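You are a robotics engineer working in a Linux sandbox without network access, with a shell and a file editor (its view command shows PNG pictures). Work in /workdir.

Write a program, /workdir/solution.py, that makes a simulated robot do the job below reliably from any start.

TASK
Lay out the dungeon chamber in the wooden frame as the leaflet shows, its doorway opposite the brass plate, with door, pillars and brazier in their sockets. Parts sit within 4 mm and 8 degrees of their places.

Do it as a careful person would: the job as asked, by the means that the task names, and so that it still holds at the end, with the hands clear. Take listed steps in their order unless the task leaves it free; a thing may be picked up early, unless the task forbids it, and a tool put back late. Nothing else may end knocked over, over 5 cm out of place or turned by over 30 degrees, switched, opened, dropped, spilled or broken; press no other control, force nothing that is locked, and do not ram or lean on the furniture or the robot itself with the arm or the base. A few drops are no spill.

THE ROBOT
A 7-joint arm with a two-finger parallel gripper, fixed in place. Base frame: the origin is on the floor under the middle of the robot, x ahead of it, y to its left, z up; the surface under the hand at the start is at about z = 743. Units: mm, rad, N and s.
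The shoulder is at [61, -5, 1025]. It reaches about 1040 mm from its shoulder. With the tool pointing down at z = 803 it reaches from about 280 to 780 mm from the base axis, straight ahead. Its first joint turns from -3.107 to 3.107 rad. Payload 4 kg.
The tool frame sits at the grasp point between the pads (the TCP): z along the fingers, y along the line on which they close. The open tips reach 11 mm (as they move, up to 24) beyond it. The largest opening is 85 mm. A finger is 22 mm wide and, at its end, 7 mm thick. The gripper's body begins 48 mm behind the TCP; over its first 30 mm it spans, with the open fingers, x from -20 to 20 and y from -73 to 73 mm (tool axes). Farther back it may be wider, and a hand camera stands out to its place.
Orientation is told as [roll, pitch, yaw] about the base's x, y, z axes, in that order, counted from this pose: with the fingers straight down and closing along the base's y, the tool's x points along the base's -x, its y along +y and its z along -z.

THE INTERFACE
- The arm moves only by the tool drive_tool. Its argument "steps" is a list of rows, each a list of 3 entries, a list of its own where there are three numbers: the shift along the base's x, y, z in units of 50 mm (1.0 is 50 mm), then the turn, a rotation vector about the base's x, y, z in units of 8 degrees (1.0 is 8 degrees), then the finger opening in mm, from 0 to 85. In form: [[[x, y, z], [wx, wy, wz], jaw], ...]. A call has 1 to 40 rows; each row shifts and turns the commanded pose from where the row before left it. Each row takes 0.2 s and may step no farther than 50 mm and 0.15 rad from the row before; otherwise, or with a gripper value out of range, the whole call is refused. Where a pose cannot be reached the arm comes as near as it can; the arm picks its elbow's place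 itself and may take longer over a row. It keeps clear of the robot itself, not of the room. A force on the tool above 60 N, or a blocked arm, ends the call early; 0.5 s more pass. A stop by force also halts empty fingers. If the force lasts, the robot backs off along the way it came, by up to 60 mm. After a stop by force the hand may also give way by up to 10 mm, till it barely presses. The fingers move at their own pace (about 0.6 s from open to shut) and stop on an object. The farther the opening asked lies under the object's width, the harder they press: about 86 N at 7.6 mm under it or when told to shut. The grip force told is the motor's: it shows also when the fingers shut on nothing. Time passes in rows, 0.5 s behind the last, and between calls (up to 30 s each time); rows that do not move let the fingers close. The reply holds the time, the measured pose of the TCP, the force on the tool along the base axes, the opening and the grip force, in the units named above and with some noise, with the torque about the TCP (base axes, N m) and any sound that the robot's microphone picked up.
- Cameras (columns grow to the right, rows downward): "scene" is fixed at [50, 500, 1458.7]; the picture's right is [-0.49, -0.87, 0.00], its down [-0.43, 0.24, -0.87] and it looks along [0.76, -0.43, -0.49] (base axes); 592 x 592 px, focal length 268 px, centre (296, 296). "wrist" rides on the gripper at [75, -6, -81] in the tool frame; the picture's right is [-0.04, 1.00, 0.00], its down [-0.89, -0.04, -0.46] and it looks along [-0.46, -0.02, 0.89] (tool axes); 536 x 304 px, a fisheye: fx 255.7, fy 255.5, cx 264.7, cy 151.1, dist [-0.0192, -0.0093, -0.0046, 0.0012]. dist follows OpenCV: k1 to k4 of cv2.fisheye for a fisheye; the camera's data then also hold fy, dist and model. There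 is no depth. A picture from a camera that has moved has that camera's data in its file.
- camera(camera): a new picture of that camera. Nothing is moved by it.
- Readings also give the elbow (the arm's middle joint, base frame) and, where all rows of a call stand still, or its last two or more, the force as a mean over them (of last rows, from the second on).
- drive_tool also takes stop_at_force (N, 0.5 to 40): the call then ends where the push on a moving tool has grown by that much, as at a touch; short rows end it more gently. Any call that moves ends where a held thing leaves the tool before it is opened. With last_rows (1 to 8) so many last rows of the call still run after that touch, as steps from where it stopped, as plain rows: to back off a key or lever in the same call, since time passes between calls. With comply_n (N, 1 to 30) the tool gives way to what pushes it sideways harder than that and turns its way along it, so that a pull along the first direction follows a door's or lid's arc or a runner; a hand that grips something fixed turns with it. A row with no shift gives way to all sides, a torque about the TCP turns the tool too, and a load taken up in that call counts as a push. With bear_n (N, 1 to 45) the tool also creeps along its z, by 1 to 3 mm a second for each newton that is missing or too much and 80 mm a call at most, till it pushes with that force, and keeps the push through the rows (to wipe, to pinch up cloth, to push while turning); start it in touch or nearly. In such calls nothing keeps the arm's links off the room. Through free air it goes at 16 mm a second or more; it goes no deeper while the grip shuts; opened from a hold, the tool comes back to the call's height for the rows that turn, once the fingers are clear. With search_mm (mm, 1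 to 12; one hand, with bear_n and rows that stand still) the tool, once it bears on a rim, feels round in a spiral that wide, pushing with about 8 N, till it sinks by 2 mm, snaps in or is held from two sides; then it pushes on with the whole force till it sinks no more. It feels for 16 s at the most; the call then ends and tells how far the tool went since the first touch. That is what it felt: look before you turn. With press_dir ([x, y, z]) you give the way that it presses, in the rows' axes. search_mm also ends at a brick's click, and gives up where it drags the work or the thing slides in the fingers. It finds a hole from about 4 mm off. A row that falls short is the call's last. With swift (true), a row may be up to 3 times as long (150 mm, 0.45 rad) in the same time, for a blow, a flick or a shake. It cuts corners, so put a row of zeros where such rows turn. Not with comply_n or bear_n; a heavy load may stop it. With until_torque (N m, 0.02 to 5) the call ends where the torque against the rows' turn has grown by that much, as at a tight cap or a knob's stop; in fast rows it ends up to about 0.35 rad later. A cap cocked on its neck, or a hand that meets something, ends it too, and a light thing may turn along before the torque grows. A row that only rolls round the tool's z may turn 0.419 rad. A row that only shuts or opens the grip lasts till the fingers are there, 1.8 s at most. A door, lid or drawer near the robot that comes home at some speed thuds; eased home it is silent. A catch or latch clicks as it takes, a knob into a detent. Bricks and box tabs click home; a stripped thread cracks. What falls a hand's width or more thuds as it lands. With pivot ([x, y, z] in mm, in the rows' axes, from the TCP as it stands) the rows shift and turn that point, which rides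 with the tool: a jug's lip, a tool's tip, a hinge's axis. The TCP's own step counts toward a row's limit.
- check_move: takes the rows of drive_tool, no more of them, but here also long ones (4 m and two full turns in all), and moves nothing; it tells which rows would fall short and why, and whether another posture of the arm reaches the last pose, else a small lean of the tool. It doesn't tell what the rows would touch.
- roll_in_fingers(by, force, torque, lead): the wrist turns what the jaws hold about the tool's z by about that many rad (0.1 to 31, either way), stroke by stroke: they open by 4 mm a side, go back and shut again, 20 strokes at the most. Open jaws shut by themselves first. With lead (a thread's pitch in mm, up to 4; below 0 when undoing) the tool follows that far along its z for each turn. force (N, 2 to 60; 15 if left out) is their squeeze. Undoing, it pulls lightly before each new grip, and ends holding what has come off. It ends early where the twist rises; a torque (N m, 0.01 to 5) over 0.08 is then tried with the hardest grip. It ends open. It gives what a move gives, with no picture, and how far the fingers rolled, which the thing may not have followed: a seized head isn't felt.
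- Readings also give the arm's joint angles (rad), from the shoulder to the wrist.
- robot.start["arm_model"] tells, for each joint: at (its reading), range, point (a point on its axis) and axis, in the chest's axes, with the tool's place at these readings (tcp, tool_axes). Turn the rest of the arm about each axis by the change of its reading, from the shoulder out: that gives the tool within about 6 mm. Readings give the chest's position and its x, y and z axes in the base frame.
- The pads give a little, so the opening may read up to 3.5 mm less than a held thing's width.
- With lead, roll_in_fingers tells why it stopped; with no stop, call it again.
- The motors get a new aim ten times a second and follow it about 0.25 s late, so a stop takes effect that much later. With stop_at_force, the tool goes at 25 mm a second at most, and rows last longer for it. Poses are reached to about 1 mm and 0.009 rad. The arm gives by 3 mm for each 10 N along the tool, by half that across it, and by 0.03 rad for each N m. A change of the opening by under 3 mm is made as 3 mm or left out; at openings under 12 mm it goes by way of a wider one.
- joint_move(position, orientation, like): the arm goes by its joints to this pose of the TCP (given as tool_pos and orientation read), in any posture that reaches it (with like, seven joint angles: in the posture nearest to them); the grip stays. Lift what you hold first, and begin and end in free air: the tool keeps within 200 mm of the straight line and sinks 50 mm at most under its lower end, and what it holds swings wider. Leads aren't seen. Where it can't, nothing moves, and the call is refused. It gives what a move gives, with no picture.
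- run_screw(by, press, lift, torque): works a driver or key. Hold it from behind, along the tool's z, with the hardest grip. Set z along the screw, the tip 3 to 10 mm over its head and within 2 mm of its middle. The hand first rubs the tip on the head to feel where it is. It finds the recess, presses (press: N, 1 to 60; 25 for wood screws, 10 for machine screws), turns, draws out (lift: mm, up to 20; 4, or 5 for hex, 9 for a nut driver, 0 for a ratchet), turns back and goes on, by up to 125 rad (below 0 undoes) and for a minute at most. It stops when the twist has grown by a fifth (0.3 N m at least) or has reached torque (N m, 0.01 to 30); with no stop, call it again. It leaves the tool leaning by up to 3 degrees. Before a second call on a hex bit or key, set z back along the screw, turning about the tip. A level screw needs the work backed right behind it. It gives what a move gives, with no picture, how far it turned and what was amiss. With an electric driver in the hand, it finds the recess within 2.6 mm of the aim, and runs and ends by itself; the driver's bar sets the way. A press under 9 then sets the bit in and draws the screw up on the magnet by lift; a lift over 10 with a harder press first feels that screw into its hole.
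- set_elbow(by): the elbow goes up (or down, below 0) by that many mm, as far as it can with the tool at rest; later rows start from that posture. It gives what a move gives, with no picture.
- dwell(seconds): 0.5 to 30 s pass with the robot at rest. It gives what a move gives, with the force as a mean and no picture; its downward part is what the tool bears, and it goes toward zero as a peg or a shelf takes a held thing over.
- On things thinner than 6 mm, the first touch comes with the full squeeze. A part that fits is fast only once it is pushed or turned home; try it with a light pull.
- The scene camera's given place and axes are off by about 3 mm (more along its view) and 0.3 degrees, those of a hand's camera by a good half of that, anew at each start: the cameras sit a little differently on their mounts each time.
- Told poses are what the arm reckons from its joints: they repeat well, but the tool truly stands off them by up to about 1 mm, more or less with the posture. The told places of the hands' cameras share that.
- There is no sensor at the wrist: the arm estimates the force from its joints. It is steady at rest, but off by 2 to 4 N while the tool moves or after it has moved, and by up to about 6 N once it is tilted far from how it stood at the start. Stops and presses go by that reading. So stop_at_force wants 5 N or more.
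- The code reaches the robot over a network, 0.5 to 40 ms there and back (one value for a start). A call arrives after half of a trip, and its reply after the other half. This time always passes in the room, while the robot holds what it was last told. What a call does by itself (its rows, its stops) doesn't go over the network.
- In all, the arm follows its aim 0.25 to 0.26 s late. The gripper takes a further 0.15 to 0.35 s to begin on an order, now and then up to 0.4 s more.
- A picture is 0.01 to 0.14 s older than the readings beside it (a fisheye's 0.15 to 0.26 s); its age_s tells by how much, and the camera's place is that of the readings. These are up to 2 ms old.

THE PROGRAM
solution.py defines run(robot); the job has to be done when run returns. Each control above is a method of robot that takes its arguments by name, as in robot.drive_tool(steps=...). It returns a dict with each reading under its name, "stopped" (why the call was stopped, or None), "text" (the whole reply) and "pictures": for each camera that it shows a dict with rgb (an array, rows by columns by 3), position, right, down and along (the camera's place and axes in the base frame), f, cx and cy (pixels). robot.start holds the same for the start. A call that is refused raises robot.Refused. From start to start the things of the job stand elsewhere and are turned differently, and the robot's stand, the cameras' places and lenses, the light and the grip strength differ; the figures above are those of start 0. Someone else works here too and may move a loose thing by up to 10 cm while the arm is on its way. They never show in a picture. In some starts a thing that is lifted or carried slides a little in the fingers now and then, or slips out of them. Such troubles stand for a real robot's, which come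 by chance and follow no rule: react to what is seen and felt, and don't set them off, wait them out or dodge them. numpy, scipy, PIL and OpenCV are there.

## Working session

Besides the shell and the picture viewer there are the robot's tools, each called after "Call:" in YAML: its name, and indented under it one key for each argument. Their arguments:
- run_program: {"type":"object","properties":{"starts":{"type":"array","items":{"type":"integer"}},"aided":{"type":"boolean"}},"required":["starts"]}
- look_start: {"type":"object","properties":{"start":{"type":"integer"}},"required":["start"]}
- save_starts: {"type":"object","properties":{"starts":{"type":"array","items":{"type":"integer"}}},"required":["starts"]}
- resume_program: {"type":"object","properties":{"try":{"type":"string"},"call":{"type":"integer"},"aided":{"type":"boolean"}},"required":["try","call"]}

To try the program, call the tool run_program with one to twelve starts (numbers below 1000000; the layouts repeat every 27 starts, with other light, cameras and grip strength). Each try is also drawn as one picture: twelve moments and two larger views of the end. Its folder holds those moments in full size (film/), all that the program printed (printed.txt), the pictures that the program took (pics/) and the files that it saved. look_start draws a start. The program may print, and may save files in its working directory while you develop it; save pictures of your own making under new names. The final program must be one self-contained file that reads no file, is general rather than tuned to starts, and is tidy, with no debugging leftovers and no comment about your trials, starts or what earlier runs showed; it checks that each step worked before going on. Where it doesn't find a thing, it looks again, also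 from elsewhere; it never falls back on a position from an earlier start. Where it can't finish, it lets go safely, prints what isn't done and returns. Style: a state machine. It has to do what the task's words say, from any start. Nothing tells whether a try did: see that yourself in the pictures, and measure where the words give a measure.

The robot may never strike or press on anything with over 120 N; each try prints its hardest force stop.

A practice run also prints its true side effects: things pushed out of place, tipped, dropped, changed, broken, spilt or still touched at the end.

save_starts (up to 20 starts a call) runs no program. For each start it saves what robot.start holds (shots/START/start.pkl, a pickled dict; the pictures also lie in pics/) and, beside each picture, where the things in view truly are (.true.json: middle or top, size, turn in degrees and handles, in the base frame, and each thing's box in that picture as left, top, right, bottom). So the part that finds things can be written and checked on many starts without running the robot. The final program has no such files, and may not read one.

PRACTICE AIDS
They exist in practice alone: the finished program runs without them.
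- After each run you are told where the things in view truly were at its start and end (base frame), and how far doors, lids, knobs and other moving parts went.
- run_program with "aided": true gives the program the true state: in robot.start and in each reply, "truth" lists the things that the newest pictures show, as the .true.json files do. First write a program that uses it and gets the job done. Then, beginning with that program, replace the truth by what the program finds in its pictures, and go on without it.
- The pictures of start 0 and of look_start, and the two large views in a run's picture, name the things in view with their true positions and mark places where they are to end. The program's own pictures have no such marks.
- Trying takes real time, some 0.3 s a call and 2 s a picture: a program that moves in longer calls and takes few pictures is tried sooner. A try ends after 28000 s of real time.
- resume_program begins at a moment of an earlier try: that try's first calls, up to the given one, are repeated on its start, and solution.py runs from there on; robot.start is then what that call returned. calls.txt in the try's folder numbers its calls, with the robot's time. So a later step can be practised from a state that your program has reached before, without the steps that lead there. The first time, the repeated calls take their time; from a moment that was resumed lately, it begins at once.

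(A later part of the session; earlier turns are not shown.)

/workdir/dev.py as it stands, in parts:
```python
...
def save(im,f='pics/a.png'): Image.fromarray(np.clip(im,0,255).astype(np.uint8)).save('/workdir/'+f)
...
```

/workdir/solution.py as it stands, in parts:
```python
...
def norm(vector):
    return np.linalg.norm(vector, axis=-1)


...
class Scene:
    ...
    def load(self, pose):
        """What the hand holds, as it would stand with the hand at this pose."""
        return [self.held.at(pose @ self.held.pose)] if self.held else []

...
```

```bash
cd /workdir && cmp solution.py bak/final_059.py && echo same; ls runs/059_start3007; head -c 900 runs/059_start3007/calls.txt; echo; cat mont3.py; cat mont2.py; cat > t37.py <<'EOF'
import numpy as np
# true end poses as told by run 059: frame, red, blue, doorway, dais, well, stair, door, pillar, pillar, brazier
E={3000:"625 39 751 -105 670 105 776 -105 630 -40 776 -105 673 25 776 -105 626 39 766 75 591 101 776 -105 565 5 776 -105 687 22 786 -105 655 96 785 -16 621 -24 785 -106 627 40 796 164",
3001:"638 -51 750 -85 657 27 775 -85 670 -125 775 -85 689 -47 775 -85 639 -51 766 -85 584 -5 775 -85 593 -106 775 -85 703 -46 786 95 657 -114 785 -175 646 13 785 -174 639 -51 796 -176",
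3002:"640 82 742 -75 646 165 768 -75 687 13 768 -75 691 96 768 -75 641 81 759 -75 577 119 768 -75 605 18 768 -75 705 100 779 106 637 149 778 -166 671 22 778 -165 641 81 790 -74",
3003:"630 102 751 -66 623 186 777 -66 687 40 777 -66 679 123 777 -66 631 103 767 -66 559 130 777 -66 603 33 777 -67 693 129 789 -67 670 46 787 -156 616 169 787 -156 631 103 800 -66",
3004:"676 133 753 -84 695 215 779 -84 712 57 779 -84 730 138 779 -84 677 134 769 96 618 181 779 -84 629 75 779 -84 744 140 790 -84 684 201 789 -84 697 69 789 6 678 134 801 -84",
3005:"625 89 750 -79 637 171 776 -79 667 16 776 -79 678 98 776 -79 626 88 766 -80 564 131 776 -80 584 28 776 -80 692 101 787 -80 652 27 786 101 627 156 786 11 627 88 798 -80",
3006:"631 13 752 -47 600 81 776 -46 697 -22 776 -47 665 46 776 -47 632 14 767 -47 565 16 776 -47 630 -52 776 -47 675 56 786 133 681 -21 785 -46 600 65 785 133 632 14 796 -47",
3007:"618 85 752 -88 643 166 778 -88 648 5 778 -88 672 86 778 -88 619 84 768 92 562 137 778 -88 568 31 778 -88 687 87 789 92 635 18 788 -178 630 152 788 2 620 85 801 -88",
3008:"632 52 750 -127 697 96 775 -127 608 -23 775 -127 673 22 775 -127 633 51 765 53 623 121 775 -127 564 42 775 -127 684 14 785 -126 606 -6 784 -37 680 93 784 -37 633 50 796 -126",
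3009:"639 209 743 -101 678 277 768 -101 649 132 768 -101 688 199 768 -101 640 209 758 79 600 267 768 -101 582 171 768 -101 702 197 778 79 640 146 777 -11 664 267 777 -11 640 209 788 -102",
3010:"661 -42 758 -85 680 35 783 -85 692 -114 783 -85 711 -37 783 -85 661 -41 774 -85 608 4 783 -85 617 -95 783 -85 725 -36 793 95 679 -103 792 -175 669 22 792 -85 661 -41 804 -86",
3011:"590 1 746 -98 627 74 772 -98 605 -80 772 -98 641 -8 772 -98 591 0 762 82 547 59 772 -98 533 -42 772 -99 655 -10 783 82 594 -66 782 -8 613 63 782 -9 591 0 793 172"}
N=np.array([(-75,25,25),(75,25,25),(0,50,25),(0,0,15.5),(-50,-50,25),(50,-50,25),(0,64,35.5),(-62.5,12.5,34.5),(62.5,12.5,34.5),(0,0,46)]); S=360/np.array([1,1,1,2,1,1,2,4,4,4])
for k,t in E.items():
    a=np.array(t.split(),float).reshape(11,4); y=np.radians(a[0,3]); R=np.array([[np.cos(y),-np.sin(y),0],[np.sin(y),np.cos(y),0],[0,0,1]])
    p=(a[1:,:3]-a[0,:3])@R
    if p[7,0]>0: p[[7,8]]=p[[8,7]]
    s=(p[1,0]-p[0,0])/151.1; d=p-s*N
    print(k,'scale %.3f  worst %.1f mm (height %.1f)  %.0f deg'%(s,np.linalg.norm(d,axis=1).max(),abs(d[:,2]).max(),abs((a[1:,3]-a[0,3]+S/2)%S-S/2).max()))
EOF
python3 t37.py
```

```text
same
calls.txt
film
film.png
pics
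printed.txt
solution.py
1 1.2 s drive_tool
2 7.7 s drive_tool
3 7.8 s camera
4 10.1 s drive_tool
5 10.1 s camera
6 12.6 s drive_tool
7 12.7 s camera
8 14.2 s drive_tool
9 14.2 s camera
10 16.2 s drive_tool
11 16.2 s camera
12 18.5 s drive_tool
13 18.6 s camera
14 20.7 s drive_tool
15 20.7 s camera
16 28.9 s drive_tool
17 28.9 s camera
18 33.1 s drive_tool
19 33.1 s camera
20 37.3 s drive_tool
21 37.3 s camera
22 44.5 s drive_tool
23 44.5 s camera
24 46.7 s drive_tool
25 52.5 s drive_tool
26 53.8 s drive_tool
27 54.7 s drive_tool
28 54.7 s camera
29 59.2 s drive_tool
30 61.4 s drive_tool
31 61.4 s camera
32 94.1 s drive_tool
33 94.2 s camera
34 98.8 s drive_tool
35 98.8 s camera
36 100.6 s drive_tool
37 102.5 s drive_tool
38 104.2 s drive_tool
39 104.2 s camera
40 108.3 s drive_tool
41 108.4 s camera
42 109.6 s drive_tool
43 111.6 s drive_tool
44 113.1 s drive_tool
45 114.0 s drive_tool
46 115.8 s drive_tool
47 
import sys,glob,os
from PIL import Image,ImageDraw
run=sys.argv[1]; a,b=int(sys.argv[2]),int(sys.argv[3]); w=int(sys.argv[4]) if len(sys.argv)>4 else 9
fs=[f for f in sorted(glob.glob(f'runs/{run}/pics/*_wrist.png')) if a<=int(os.path.basename(f)[:3])<=b]
W=1800//w; H=W*304//536
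M=Image.new('RGB',(W*w,H*((len(fs)+w-1)//w)))
for i,f in enumerate(fs):
    im=Image.open(f).convert('RGB').resize((W,H),Image.LANCZOS); d=ImageDraw.Draw(im); d.rectangle((0,0,22,12),fill=0); d.text((2,1),os.path.basename(f)[:3],fill=(255,255,0)); M.paste(im,(W*(i%w),H*(i//w)))
M.save('pics/a.png'); print(len(fs),M.size)
import sys,glob,os
from PIL import Image,ImageDraw
run=sys.argv[1]; a,b=int(sys.argv[2]),int(sys.argv[3]); w=int(sys.argv[4]) if len(sys.argv)>4 else 3
fs=[f for f in sorted(glob.glob(f'runs/{run}/pics/*_wrist.png')) if a<=int(os.path.basename(f)[:3])<=b]
W,H=536,304
M=Image.new('RGB',(W*w,H*((len(fs)+w-1)//w)))
for i,f in enumerate(fs):
    im=Image.open(f).convert('RGB').resize((W,H)); ImageDraw.Draw(im).text((5,5),os.path.basename(f)[:3],fill=(255,255,0)); M.paste(im,(W*(i%w),H*(i//w)))
M.save('pics/a.png')
3000 scale 0.995  worst 2.4 mm (height 0.8)  1 deg
3001 scale 1.010  worst 1.6 mm (height 0.4)  1 deg
3002 scale 1.042  worst 1.8 mm (height 0.9)  1 deg
3003 scale 1.055  worst 1.9 mm (height 0.5)  1 deg
3004 scale 1.052  worst 2.3 mm (height 0.4)  0 deg
3005 scale 1.045  worst 2.2 mm (height 0.2)  1 deg
3006 scale 0.936  worst 2.3 mm (height 0.9)  1 deg
3007 scale 1.066  worst 2.0 mm (height 0.8)  0 deg
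3008 scale 0.983  worst 2.4 mm (height 0.8)  1 deg
3009 scale 0.979  worst 1.5 mm (height 0.5)  1 deg
3010 scale 0.989  worst 1.7 mm (height 0.7)  1 deg
3011 scale 1.030  worst 1.9 mm (height 0.5)  1 deg
```

View /workdir/runs/059_start3007/film.png

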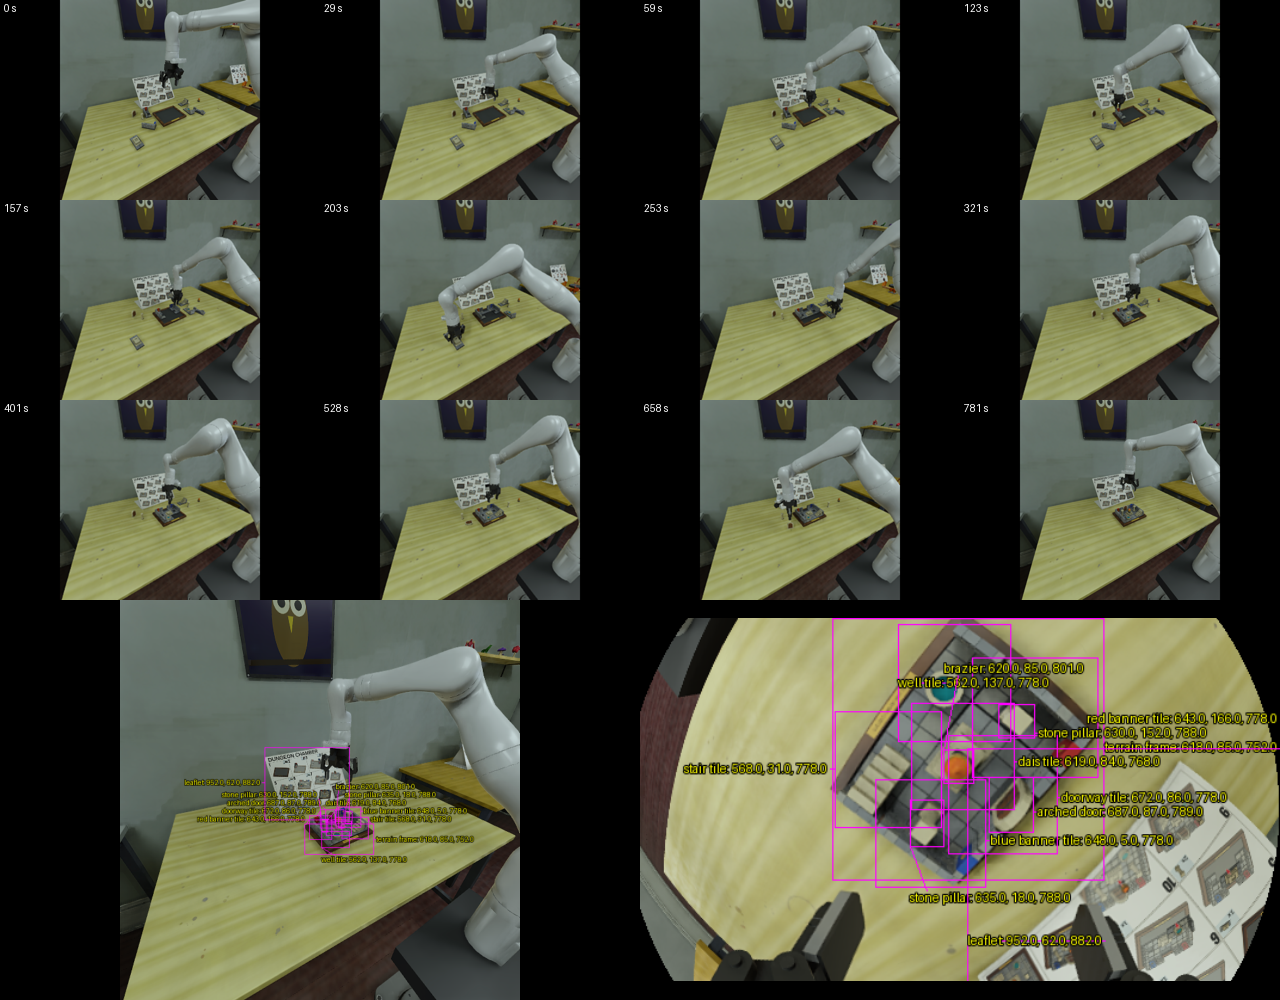

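```bash
cd /workdir && for s in 3007 3006 3000 3005; do python3 mont3.py 059_start$s 34 999 10 && cp pics/a.png pics/m$s.png; done; for s in 3000 3001 3002 3003 3004 3005 3006 3007 3008 3009 3010 3011; do printf "%s " $s; awk 'NR>33{ if($4=="camera"){printf "%d ", n; n=0} else n++ }' runs/059_start$s/calls.txt; echo; done
```

```text
121 (1800, 1326)
83 (1800, 918)
84 (1800, 918)
65 (1800, 714)
3000 1 3 1 8 2 1 3 1 8 2 1 3 1 8 2 1 3 1 8 2 1 4 1 1 1 1 1 1 1 3 1 8 2 1 3 1 6 2 1 3 1 6 2 1 3 1 6 2 1 4 1 1 1 1 1 1 1 4 1 1 1 1 1 1 1 3 1 4 2 1 3 1 6 2 1 3 1 6 2 1 1 
3001 1 3 1 8 2 1 3 1 8 2 1 3 1 8 2 1 3 1 8 2 1 3 1 8 2 1 3 1 6 2 1 3 1 6 2 1 3 1 10 2 1 3 1 6 2 1 3 1 7 2 1 1 
3002 1 3 1 8 2 1 3 1 8 2 1 3 1 8 2 1 3 1 8 2 1 3 1 8 2 1 3 1 6 2 1 3 1 6 2 1 3 1 6 2 1 3 1 6 2 1 3 1 7 2 1 1 
3003 1 3 1 8 2 1 3 1 8 2 1 3 1 8 2 1 3 2 8 2 1 3 1 8 2 1 3 1 6 2 1 3 1 4 4 1 3 1 6 2 1 3 1 6 2 1 3 1 6 2 1 3 1 6 2 1 1 
3004 1 3 1 8 2 1 3 1 8 2 1 3 1 4 2 1 3 1 8 2 1 3 1 8 2 1 3 1 8 2 1 3 1 6 2 1 3 1 6 2 1 3 1 6 2 1 3 1 6 2 1 3 1 6 2 1 1 
3005 1 3 1 8 2 1 3 1 8 2 1 3 1 8 2 1 3 1 8 2 1 3 1 8 2 1 3 1 6 2 1 3 1 6 2 1 3 1 6 2 1 3 1 30 1 4 2 1 1 1 1 3 1 6 2 1 3 1 7 2 1 1 
3006 1 3 1 8 2 1 3 1 8 2 1 3 1 8 2 1 3 1 8 2 1 3 1 8 2 1 3 1 6 2 1 3 1 6 2 1 3 1 30 1 4 2 1 1 1 1 3 1 6 1 1 4 1 1 1 1 1 2 1 3 1 4 2 1 3 1 4 2 1 3 1 6 1 1 3 1 6 2 1 1 
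3007 1 3 1 9 2 1 3 1 8 2 1 3 1 8 2 1 3 1 8 2 1 1 1 1 2 3 1 8 2 1 4 1 1 1 1 1 1 1 1 1 1 1 1 1 3 1 1 1 1 1 1 1 3 1 6 2 1 3 1 4 3 1 4 1 1 1 1 1 1 1 1 1 1 1 1 1 1 1 1 3 1 6 2 1 1 1 1 3 1 4 2 1 3 1 4 2 1 3 1 6 2 1 3 1 6 2 1 3 1 6 2 1 3 1 6 2 1 1 
3008 1 3 1 8 2 1 3 1 8 2 1 3 1 1 1 1 1 1 1 3 1 8 2 1 3 1 8 2 1 3 1 20 2 1 3 1 6 2 1 3 1 6 2 1 3 1 6 2 1 3 1 6 2 1 3 1 6 2 1 1 
3009 1 3 1 8 2 1 3 1 8 2 1 3 1 4 2 1 3 1 8 2 1 3 1 8 2 1 3 1 8 2 1 3 1 6 2 1 3 1 14 2 1 3 1 6 2 1 3 1 18 2 1 3 1 7 2 1 1 
3010 1 3 1 8 2 1 3 1 8 2 1 3 1 8 2 1 3 1 8 2 1 3 1 8 2 1 3 1 6 2 1 3 1 4 2 1 3 1 6 2 1 3 1 10 2 1 3 1 10 2 1 3 1 7 2 1 1 
3011 1 3 1 8 2 1 3 1 8 2 1 3 1 8 2 1 3 1 8 2 1 3 1 8 2 1 3 1 6 2 1 3 1 6 2 1 3 1 6 2 1 3 1 6 2 1 3 1 6 2 1 1 
```

View /workdir/pics/m3007.png

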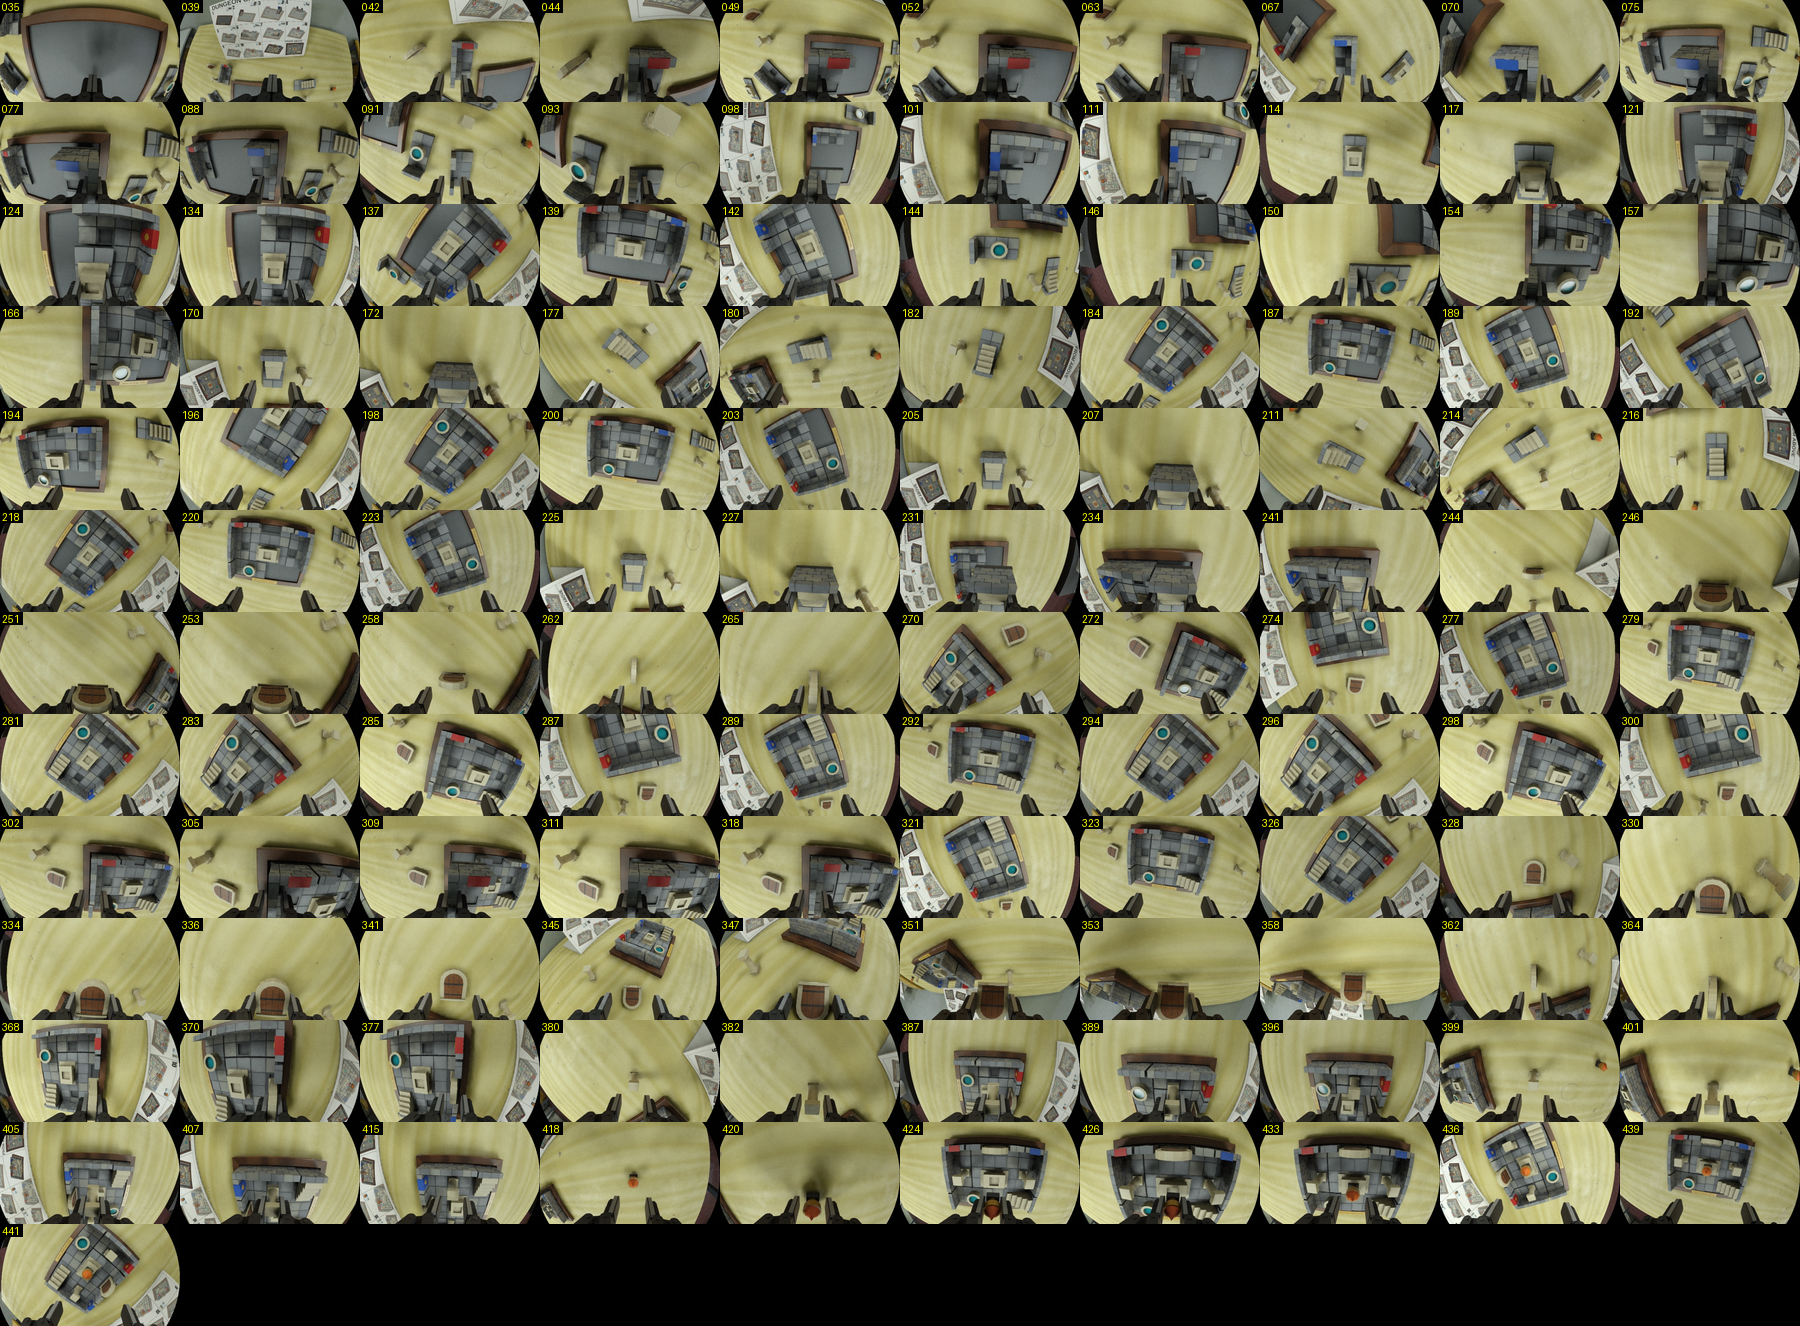

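View /workdir/pics/m3006.png

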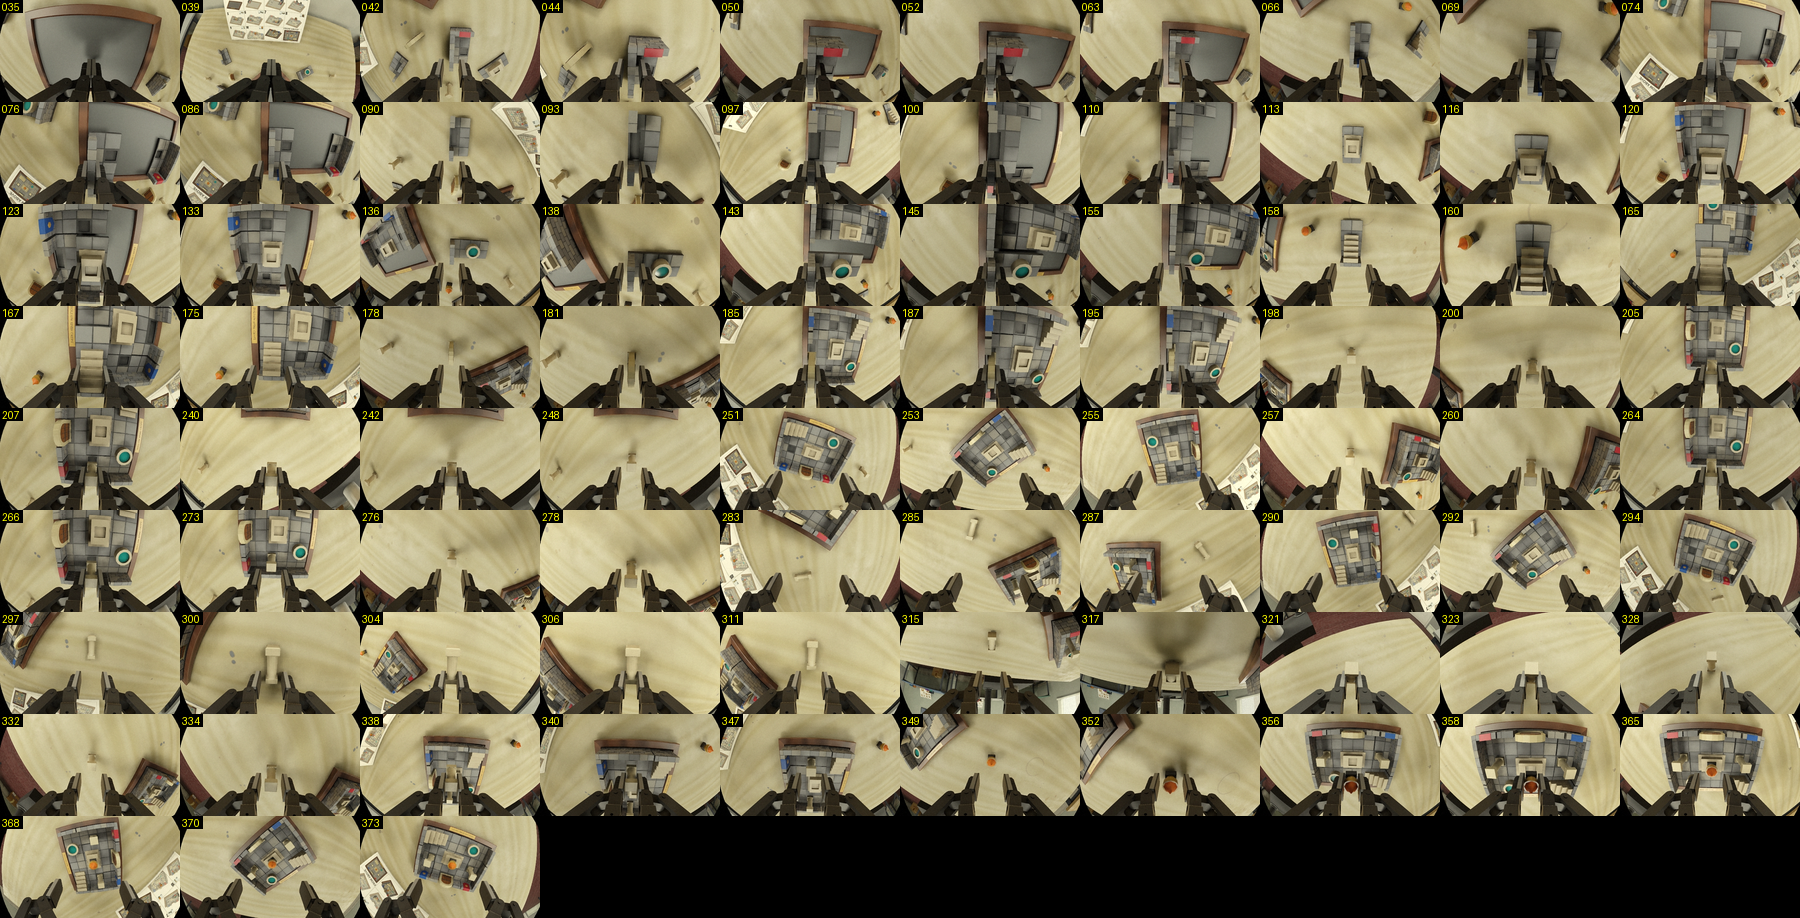

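View /workdir/pics/m3000.png

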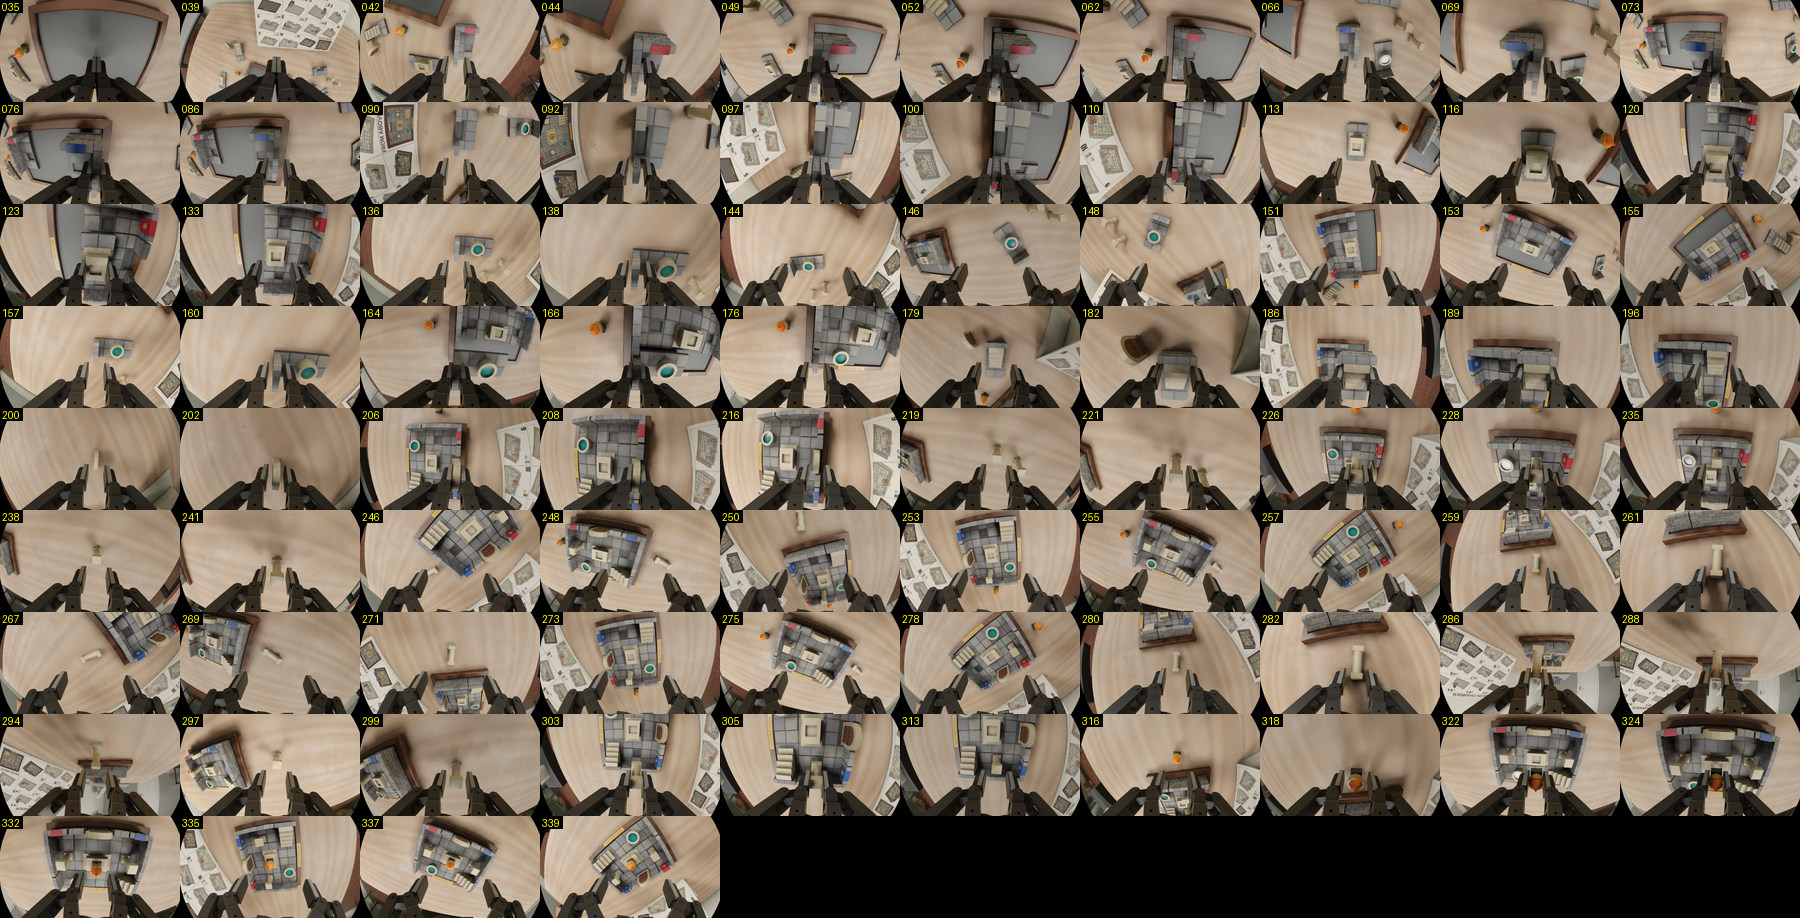

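View /workdir/pics/m3005.png

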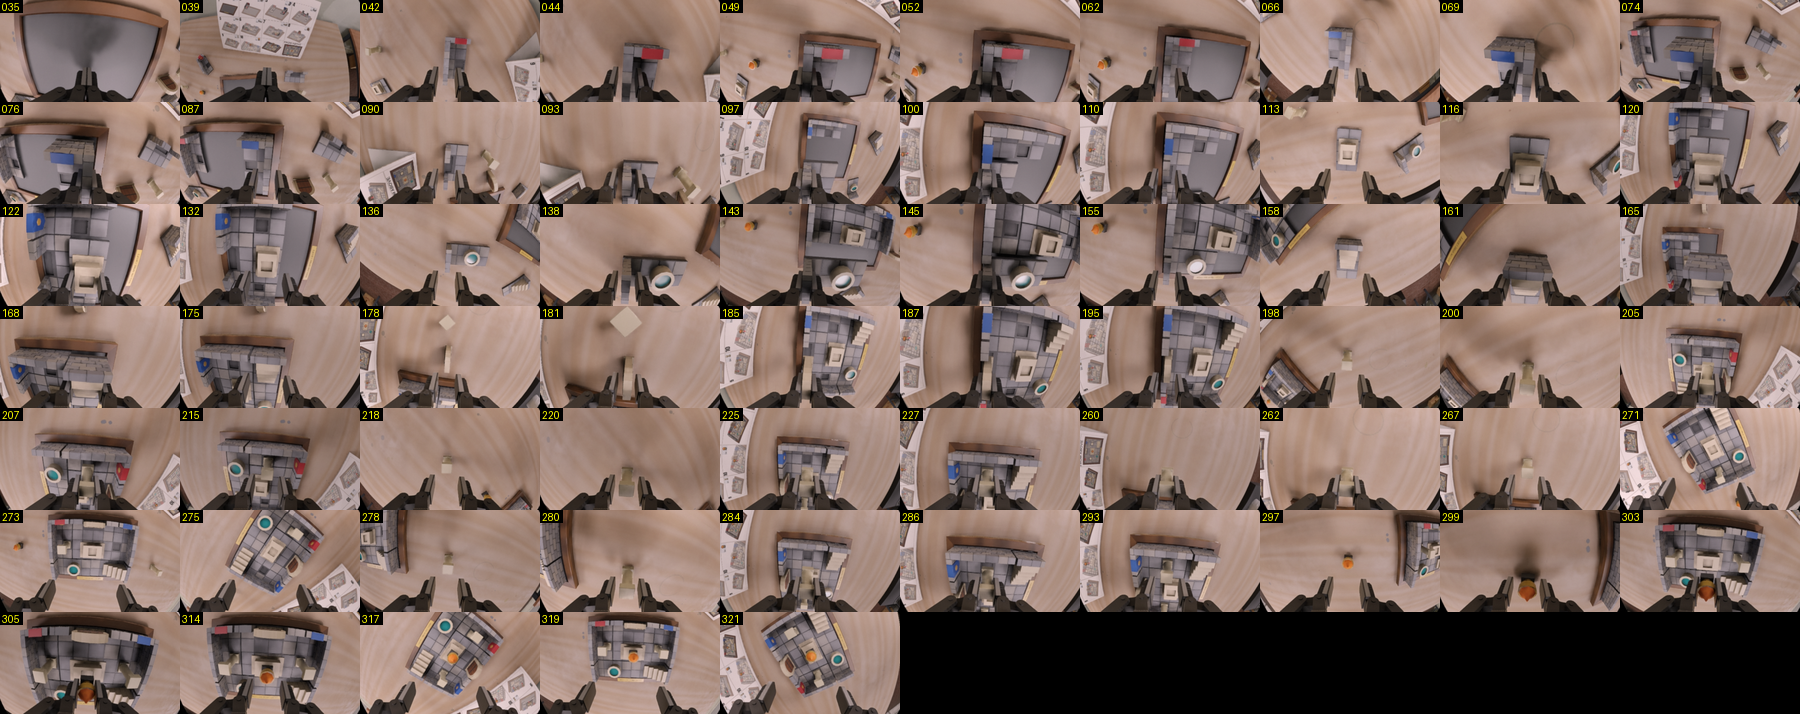

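```bash
cd /workdir && python3 mont3.py 059_start3008 85 215 10 && cp pics/a.png pics/m3008.png && python3 - <<'EOF'
import glob,json,numpy as np
from PIL import Image,ImageDraw
M=Image.new('RGB',(3*660,4*390))
for i,s in enumerate(range(3000,3012)):
    fs=sorted(glob.glob(f'runs/059_start{s}/pics/*_wrist.json'))[:16]
    f=max(fs,key=lambda f:json.load(open(f))['along'][0] if int(f.split('/')[-1][:3])>30 else -9)
    im=Image.open(f[:-4]+'png').convert('RGB'); a=np.array(im)[:110].astype(float); g=np.abs(np.diff(a.mean(2),axis=0)).sum(0); c=np.convolve(g,np.ones(200),'same').argmax()
    im=im.crop((c-127,0,c+127,150)).resize((660,390),Image.LANCZOS); ImageDraw.Draw(im).text((4,376),str(s),fill=(255,0,0)); M.paste(im,(660*(i%3),390*(i//3)))
M.save('pics/leaflets059.png')
EOF
cmp solution.py runs/059_start3011/solution.py && echo "solution.py is the file that was run"
```

```text
31 (1800, 408)
solution.py is the file that was run
```

View /workdir/pics/m3008.png

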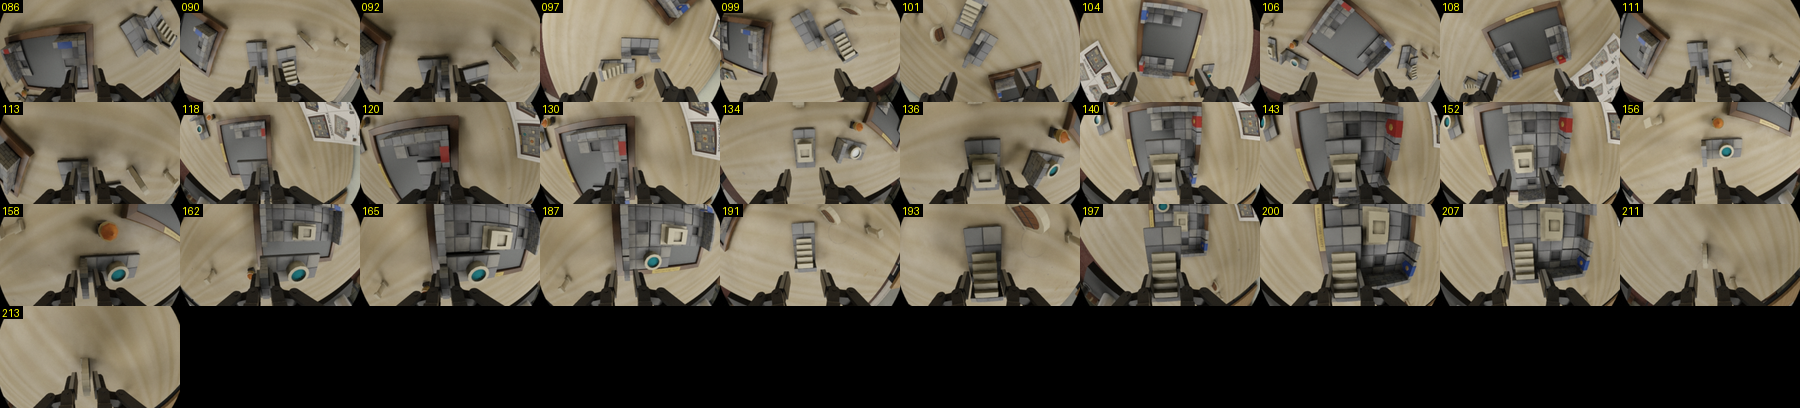

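View /workdir/pics/leaflets059.png

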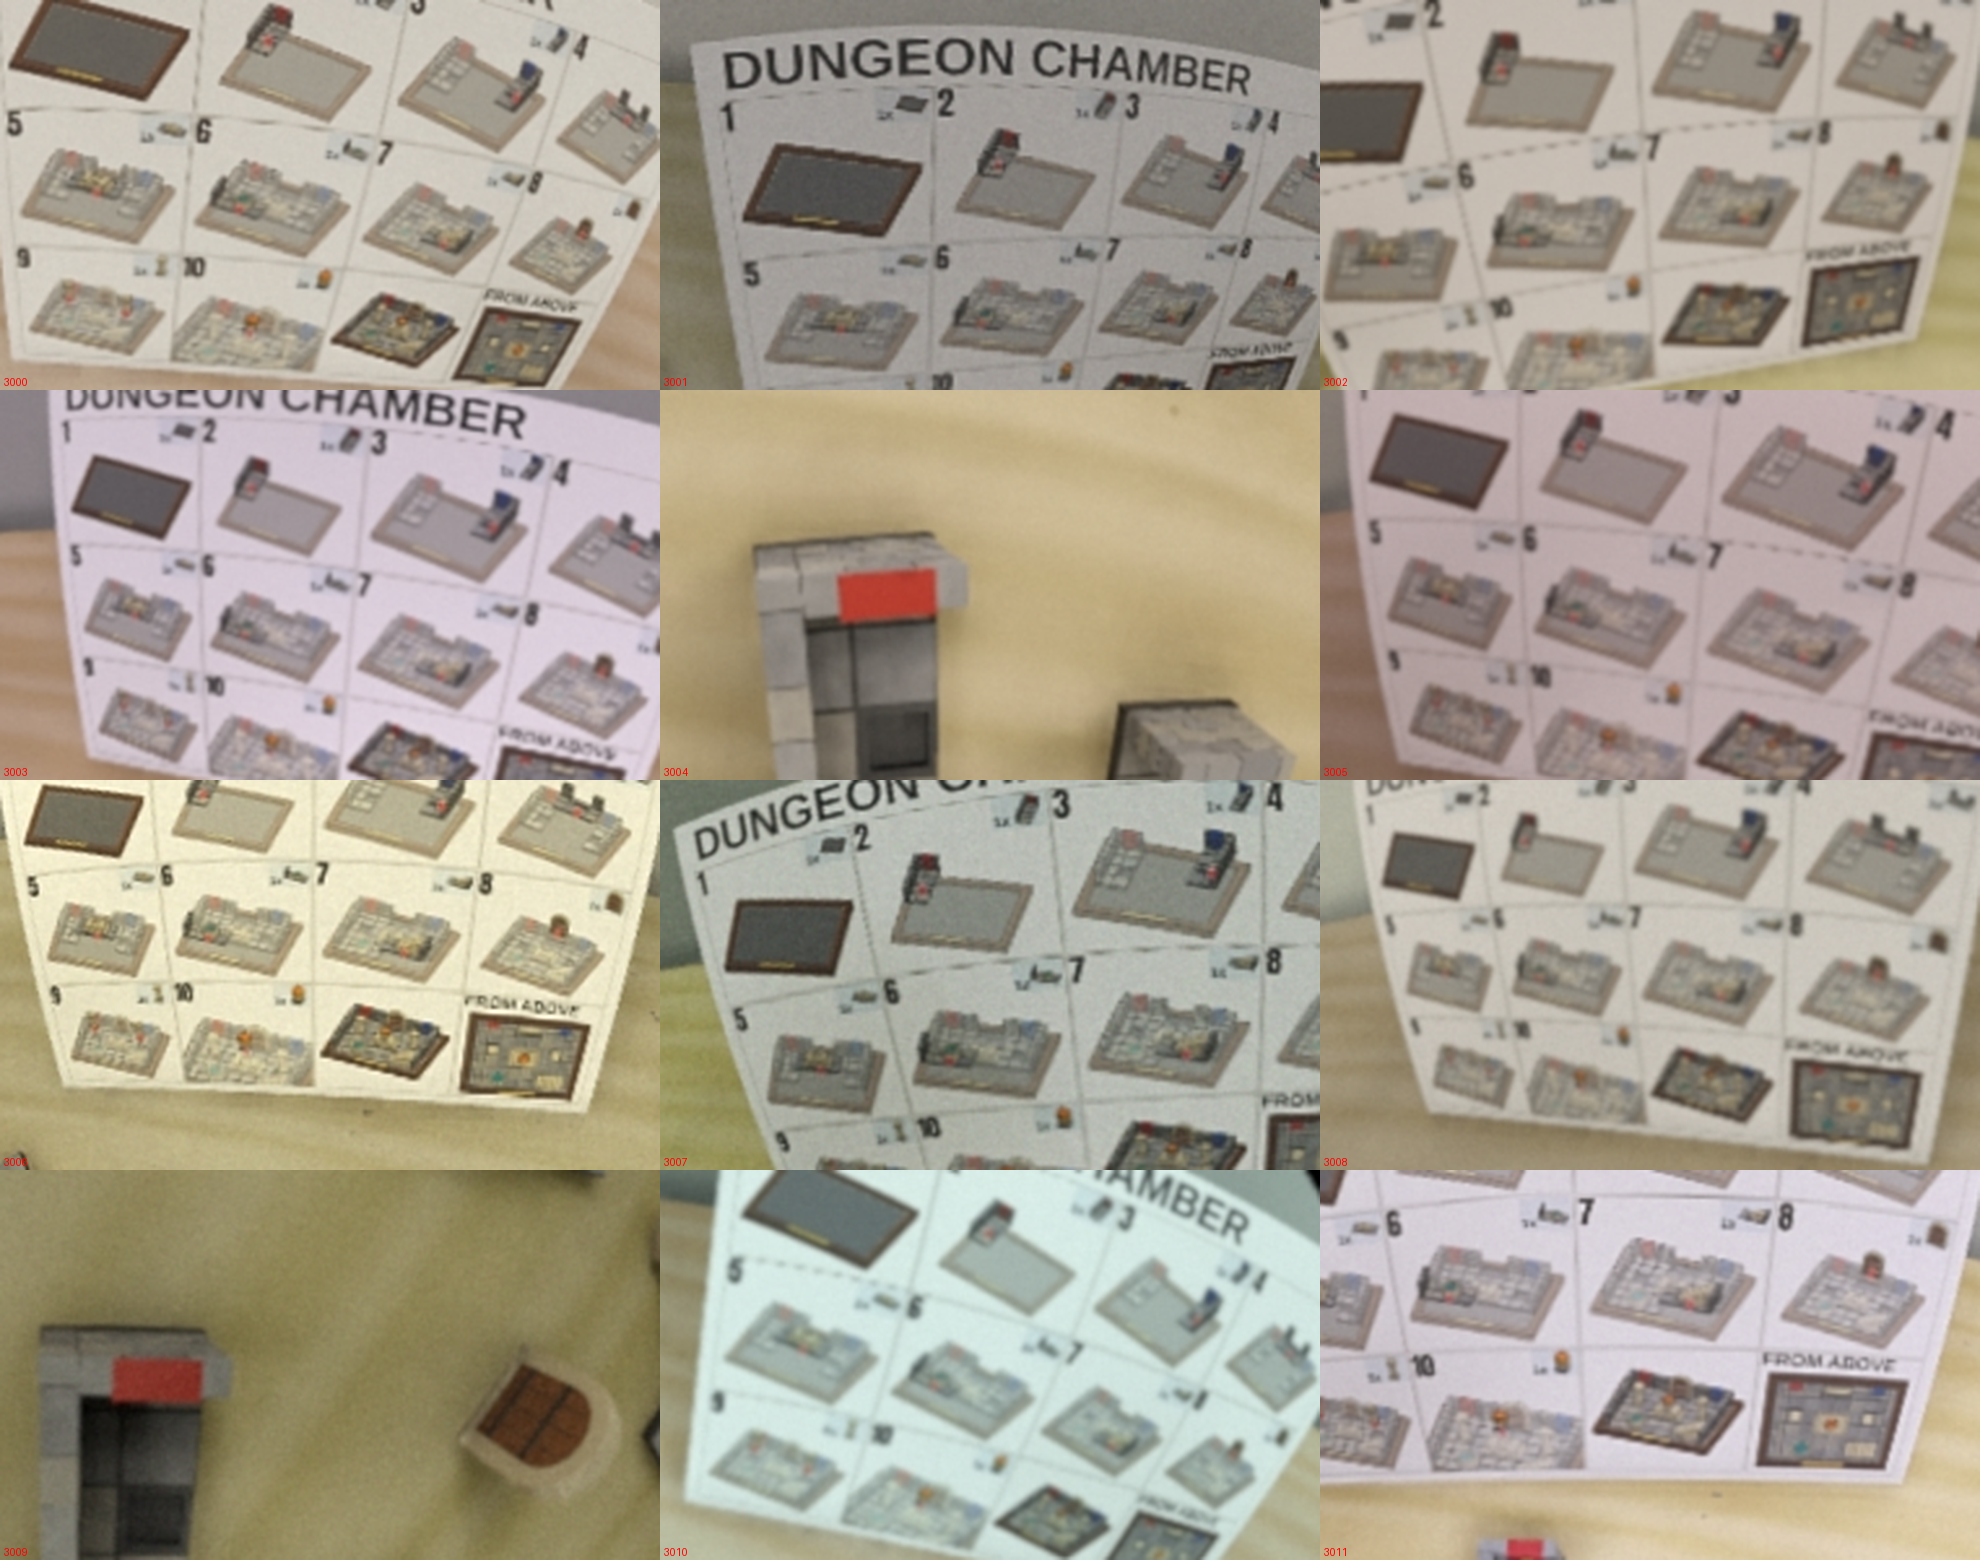

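```bash
cd /workdir && python3 - <<'EOF'
import glob,json,numpy as np
from PIL import Image,ImageDraw
L={3004:(984,113,869),3009:(918,325,858),3011:(985,9,880)}
M=Image.new('RGB',(1072+500,3*420))
for i,(s,p) in enumerate(L.items()):
    fs=[f for f in sorted(glob.glob(f'runs/059_start{s}/pics/*_wrist.png')) if 36<=int(f.split('/')[-1][:3])<=40]
    M.paste(Image.open(fs[-1]).convert('RGB').crop((0,0,536,210)).resize((1072,420),Image.LANCZOS),(0,420*i))
    f=sorted(glob.glob(f'runs/059_start{s}/pics/*_scene.json'))
    if f:
        d=json.load(open(f[0])); v=np.array(p)-d['position']; z=v@d['along']; u=d['cx']+d['f']*(v@d['right'])/z; w=d['cy']+d['f']*(v@d['down'])/z; h=d['f']*260/z
        M.paste(Image.open(f[0][:-4]+'png').convert('RGB').crop((u-h,w-h*.84,u+h,w+h*.84)).resize((500,420),Image.LANCZOS),(1072,420*i))
    ImageDraw.Draw(M).text((4,420*i+4),str(s),fill=(255,0,0))
M.save('pics/a.png')
EOF
```

```text
(no output)
```

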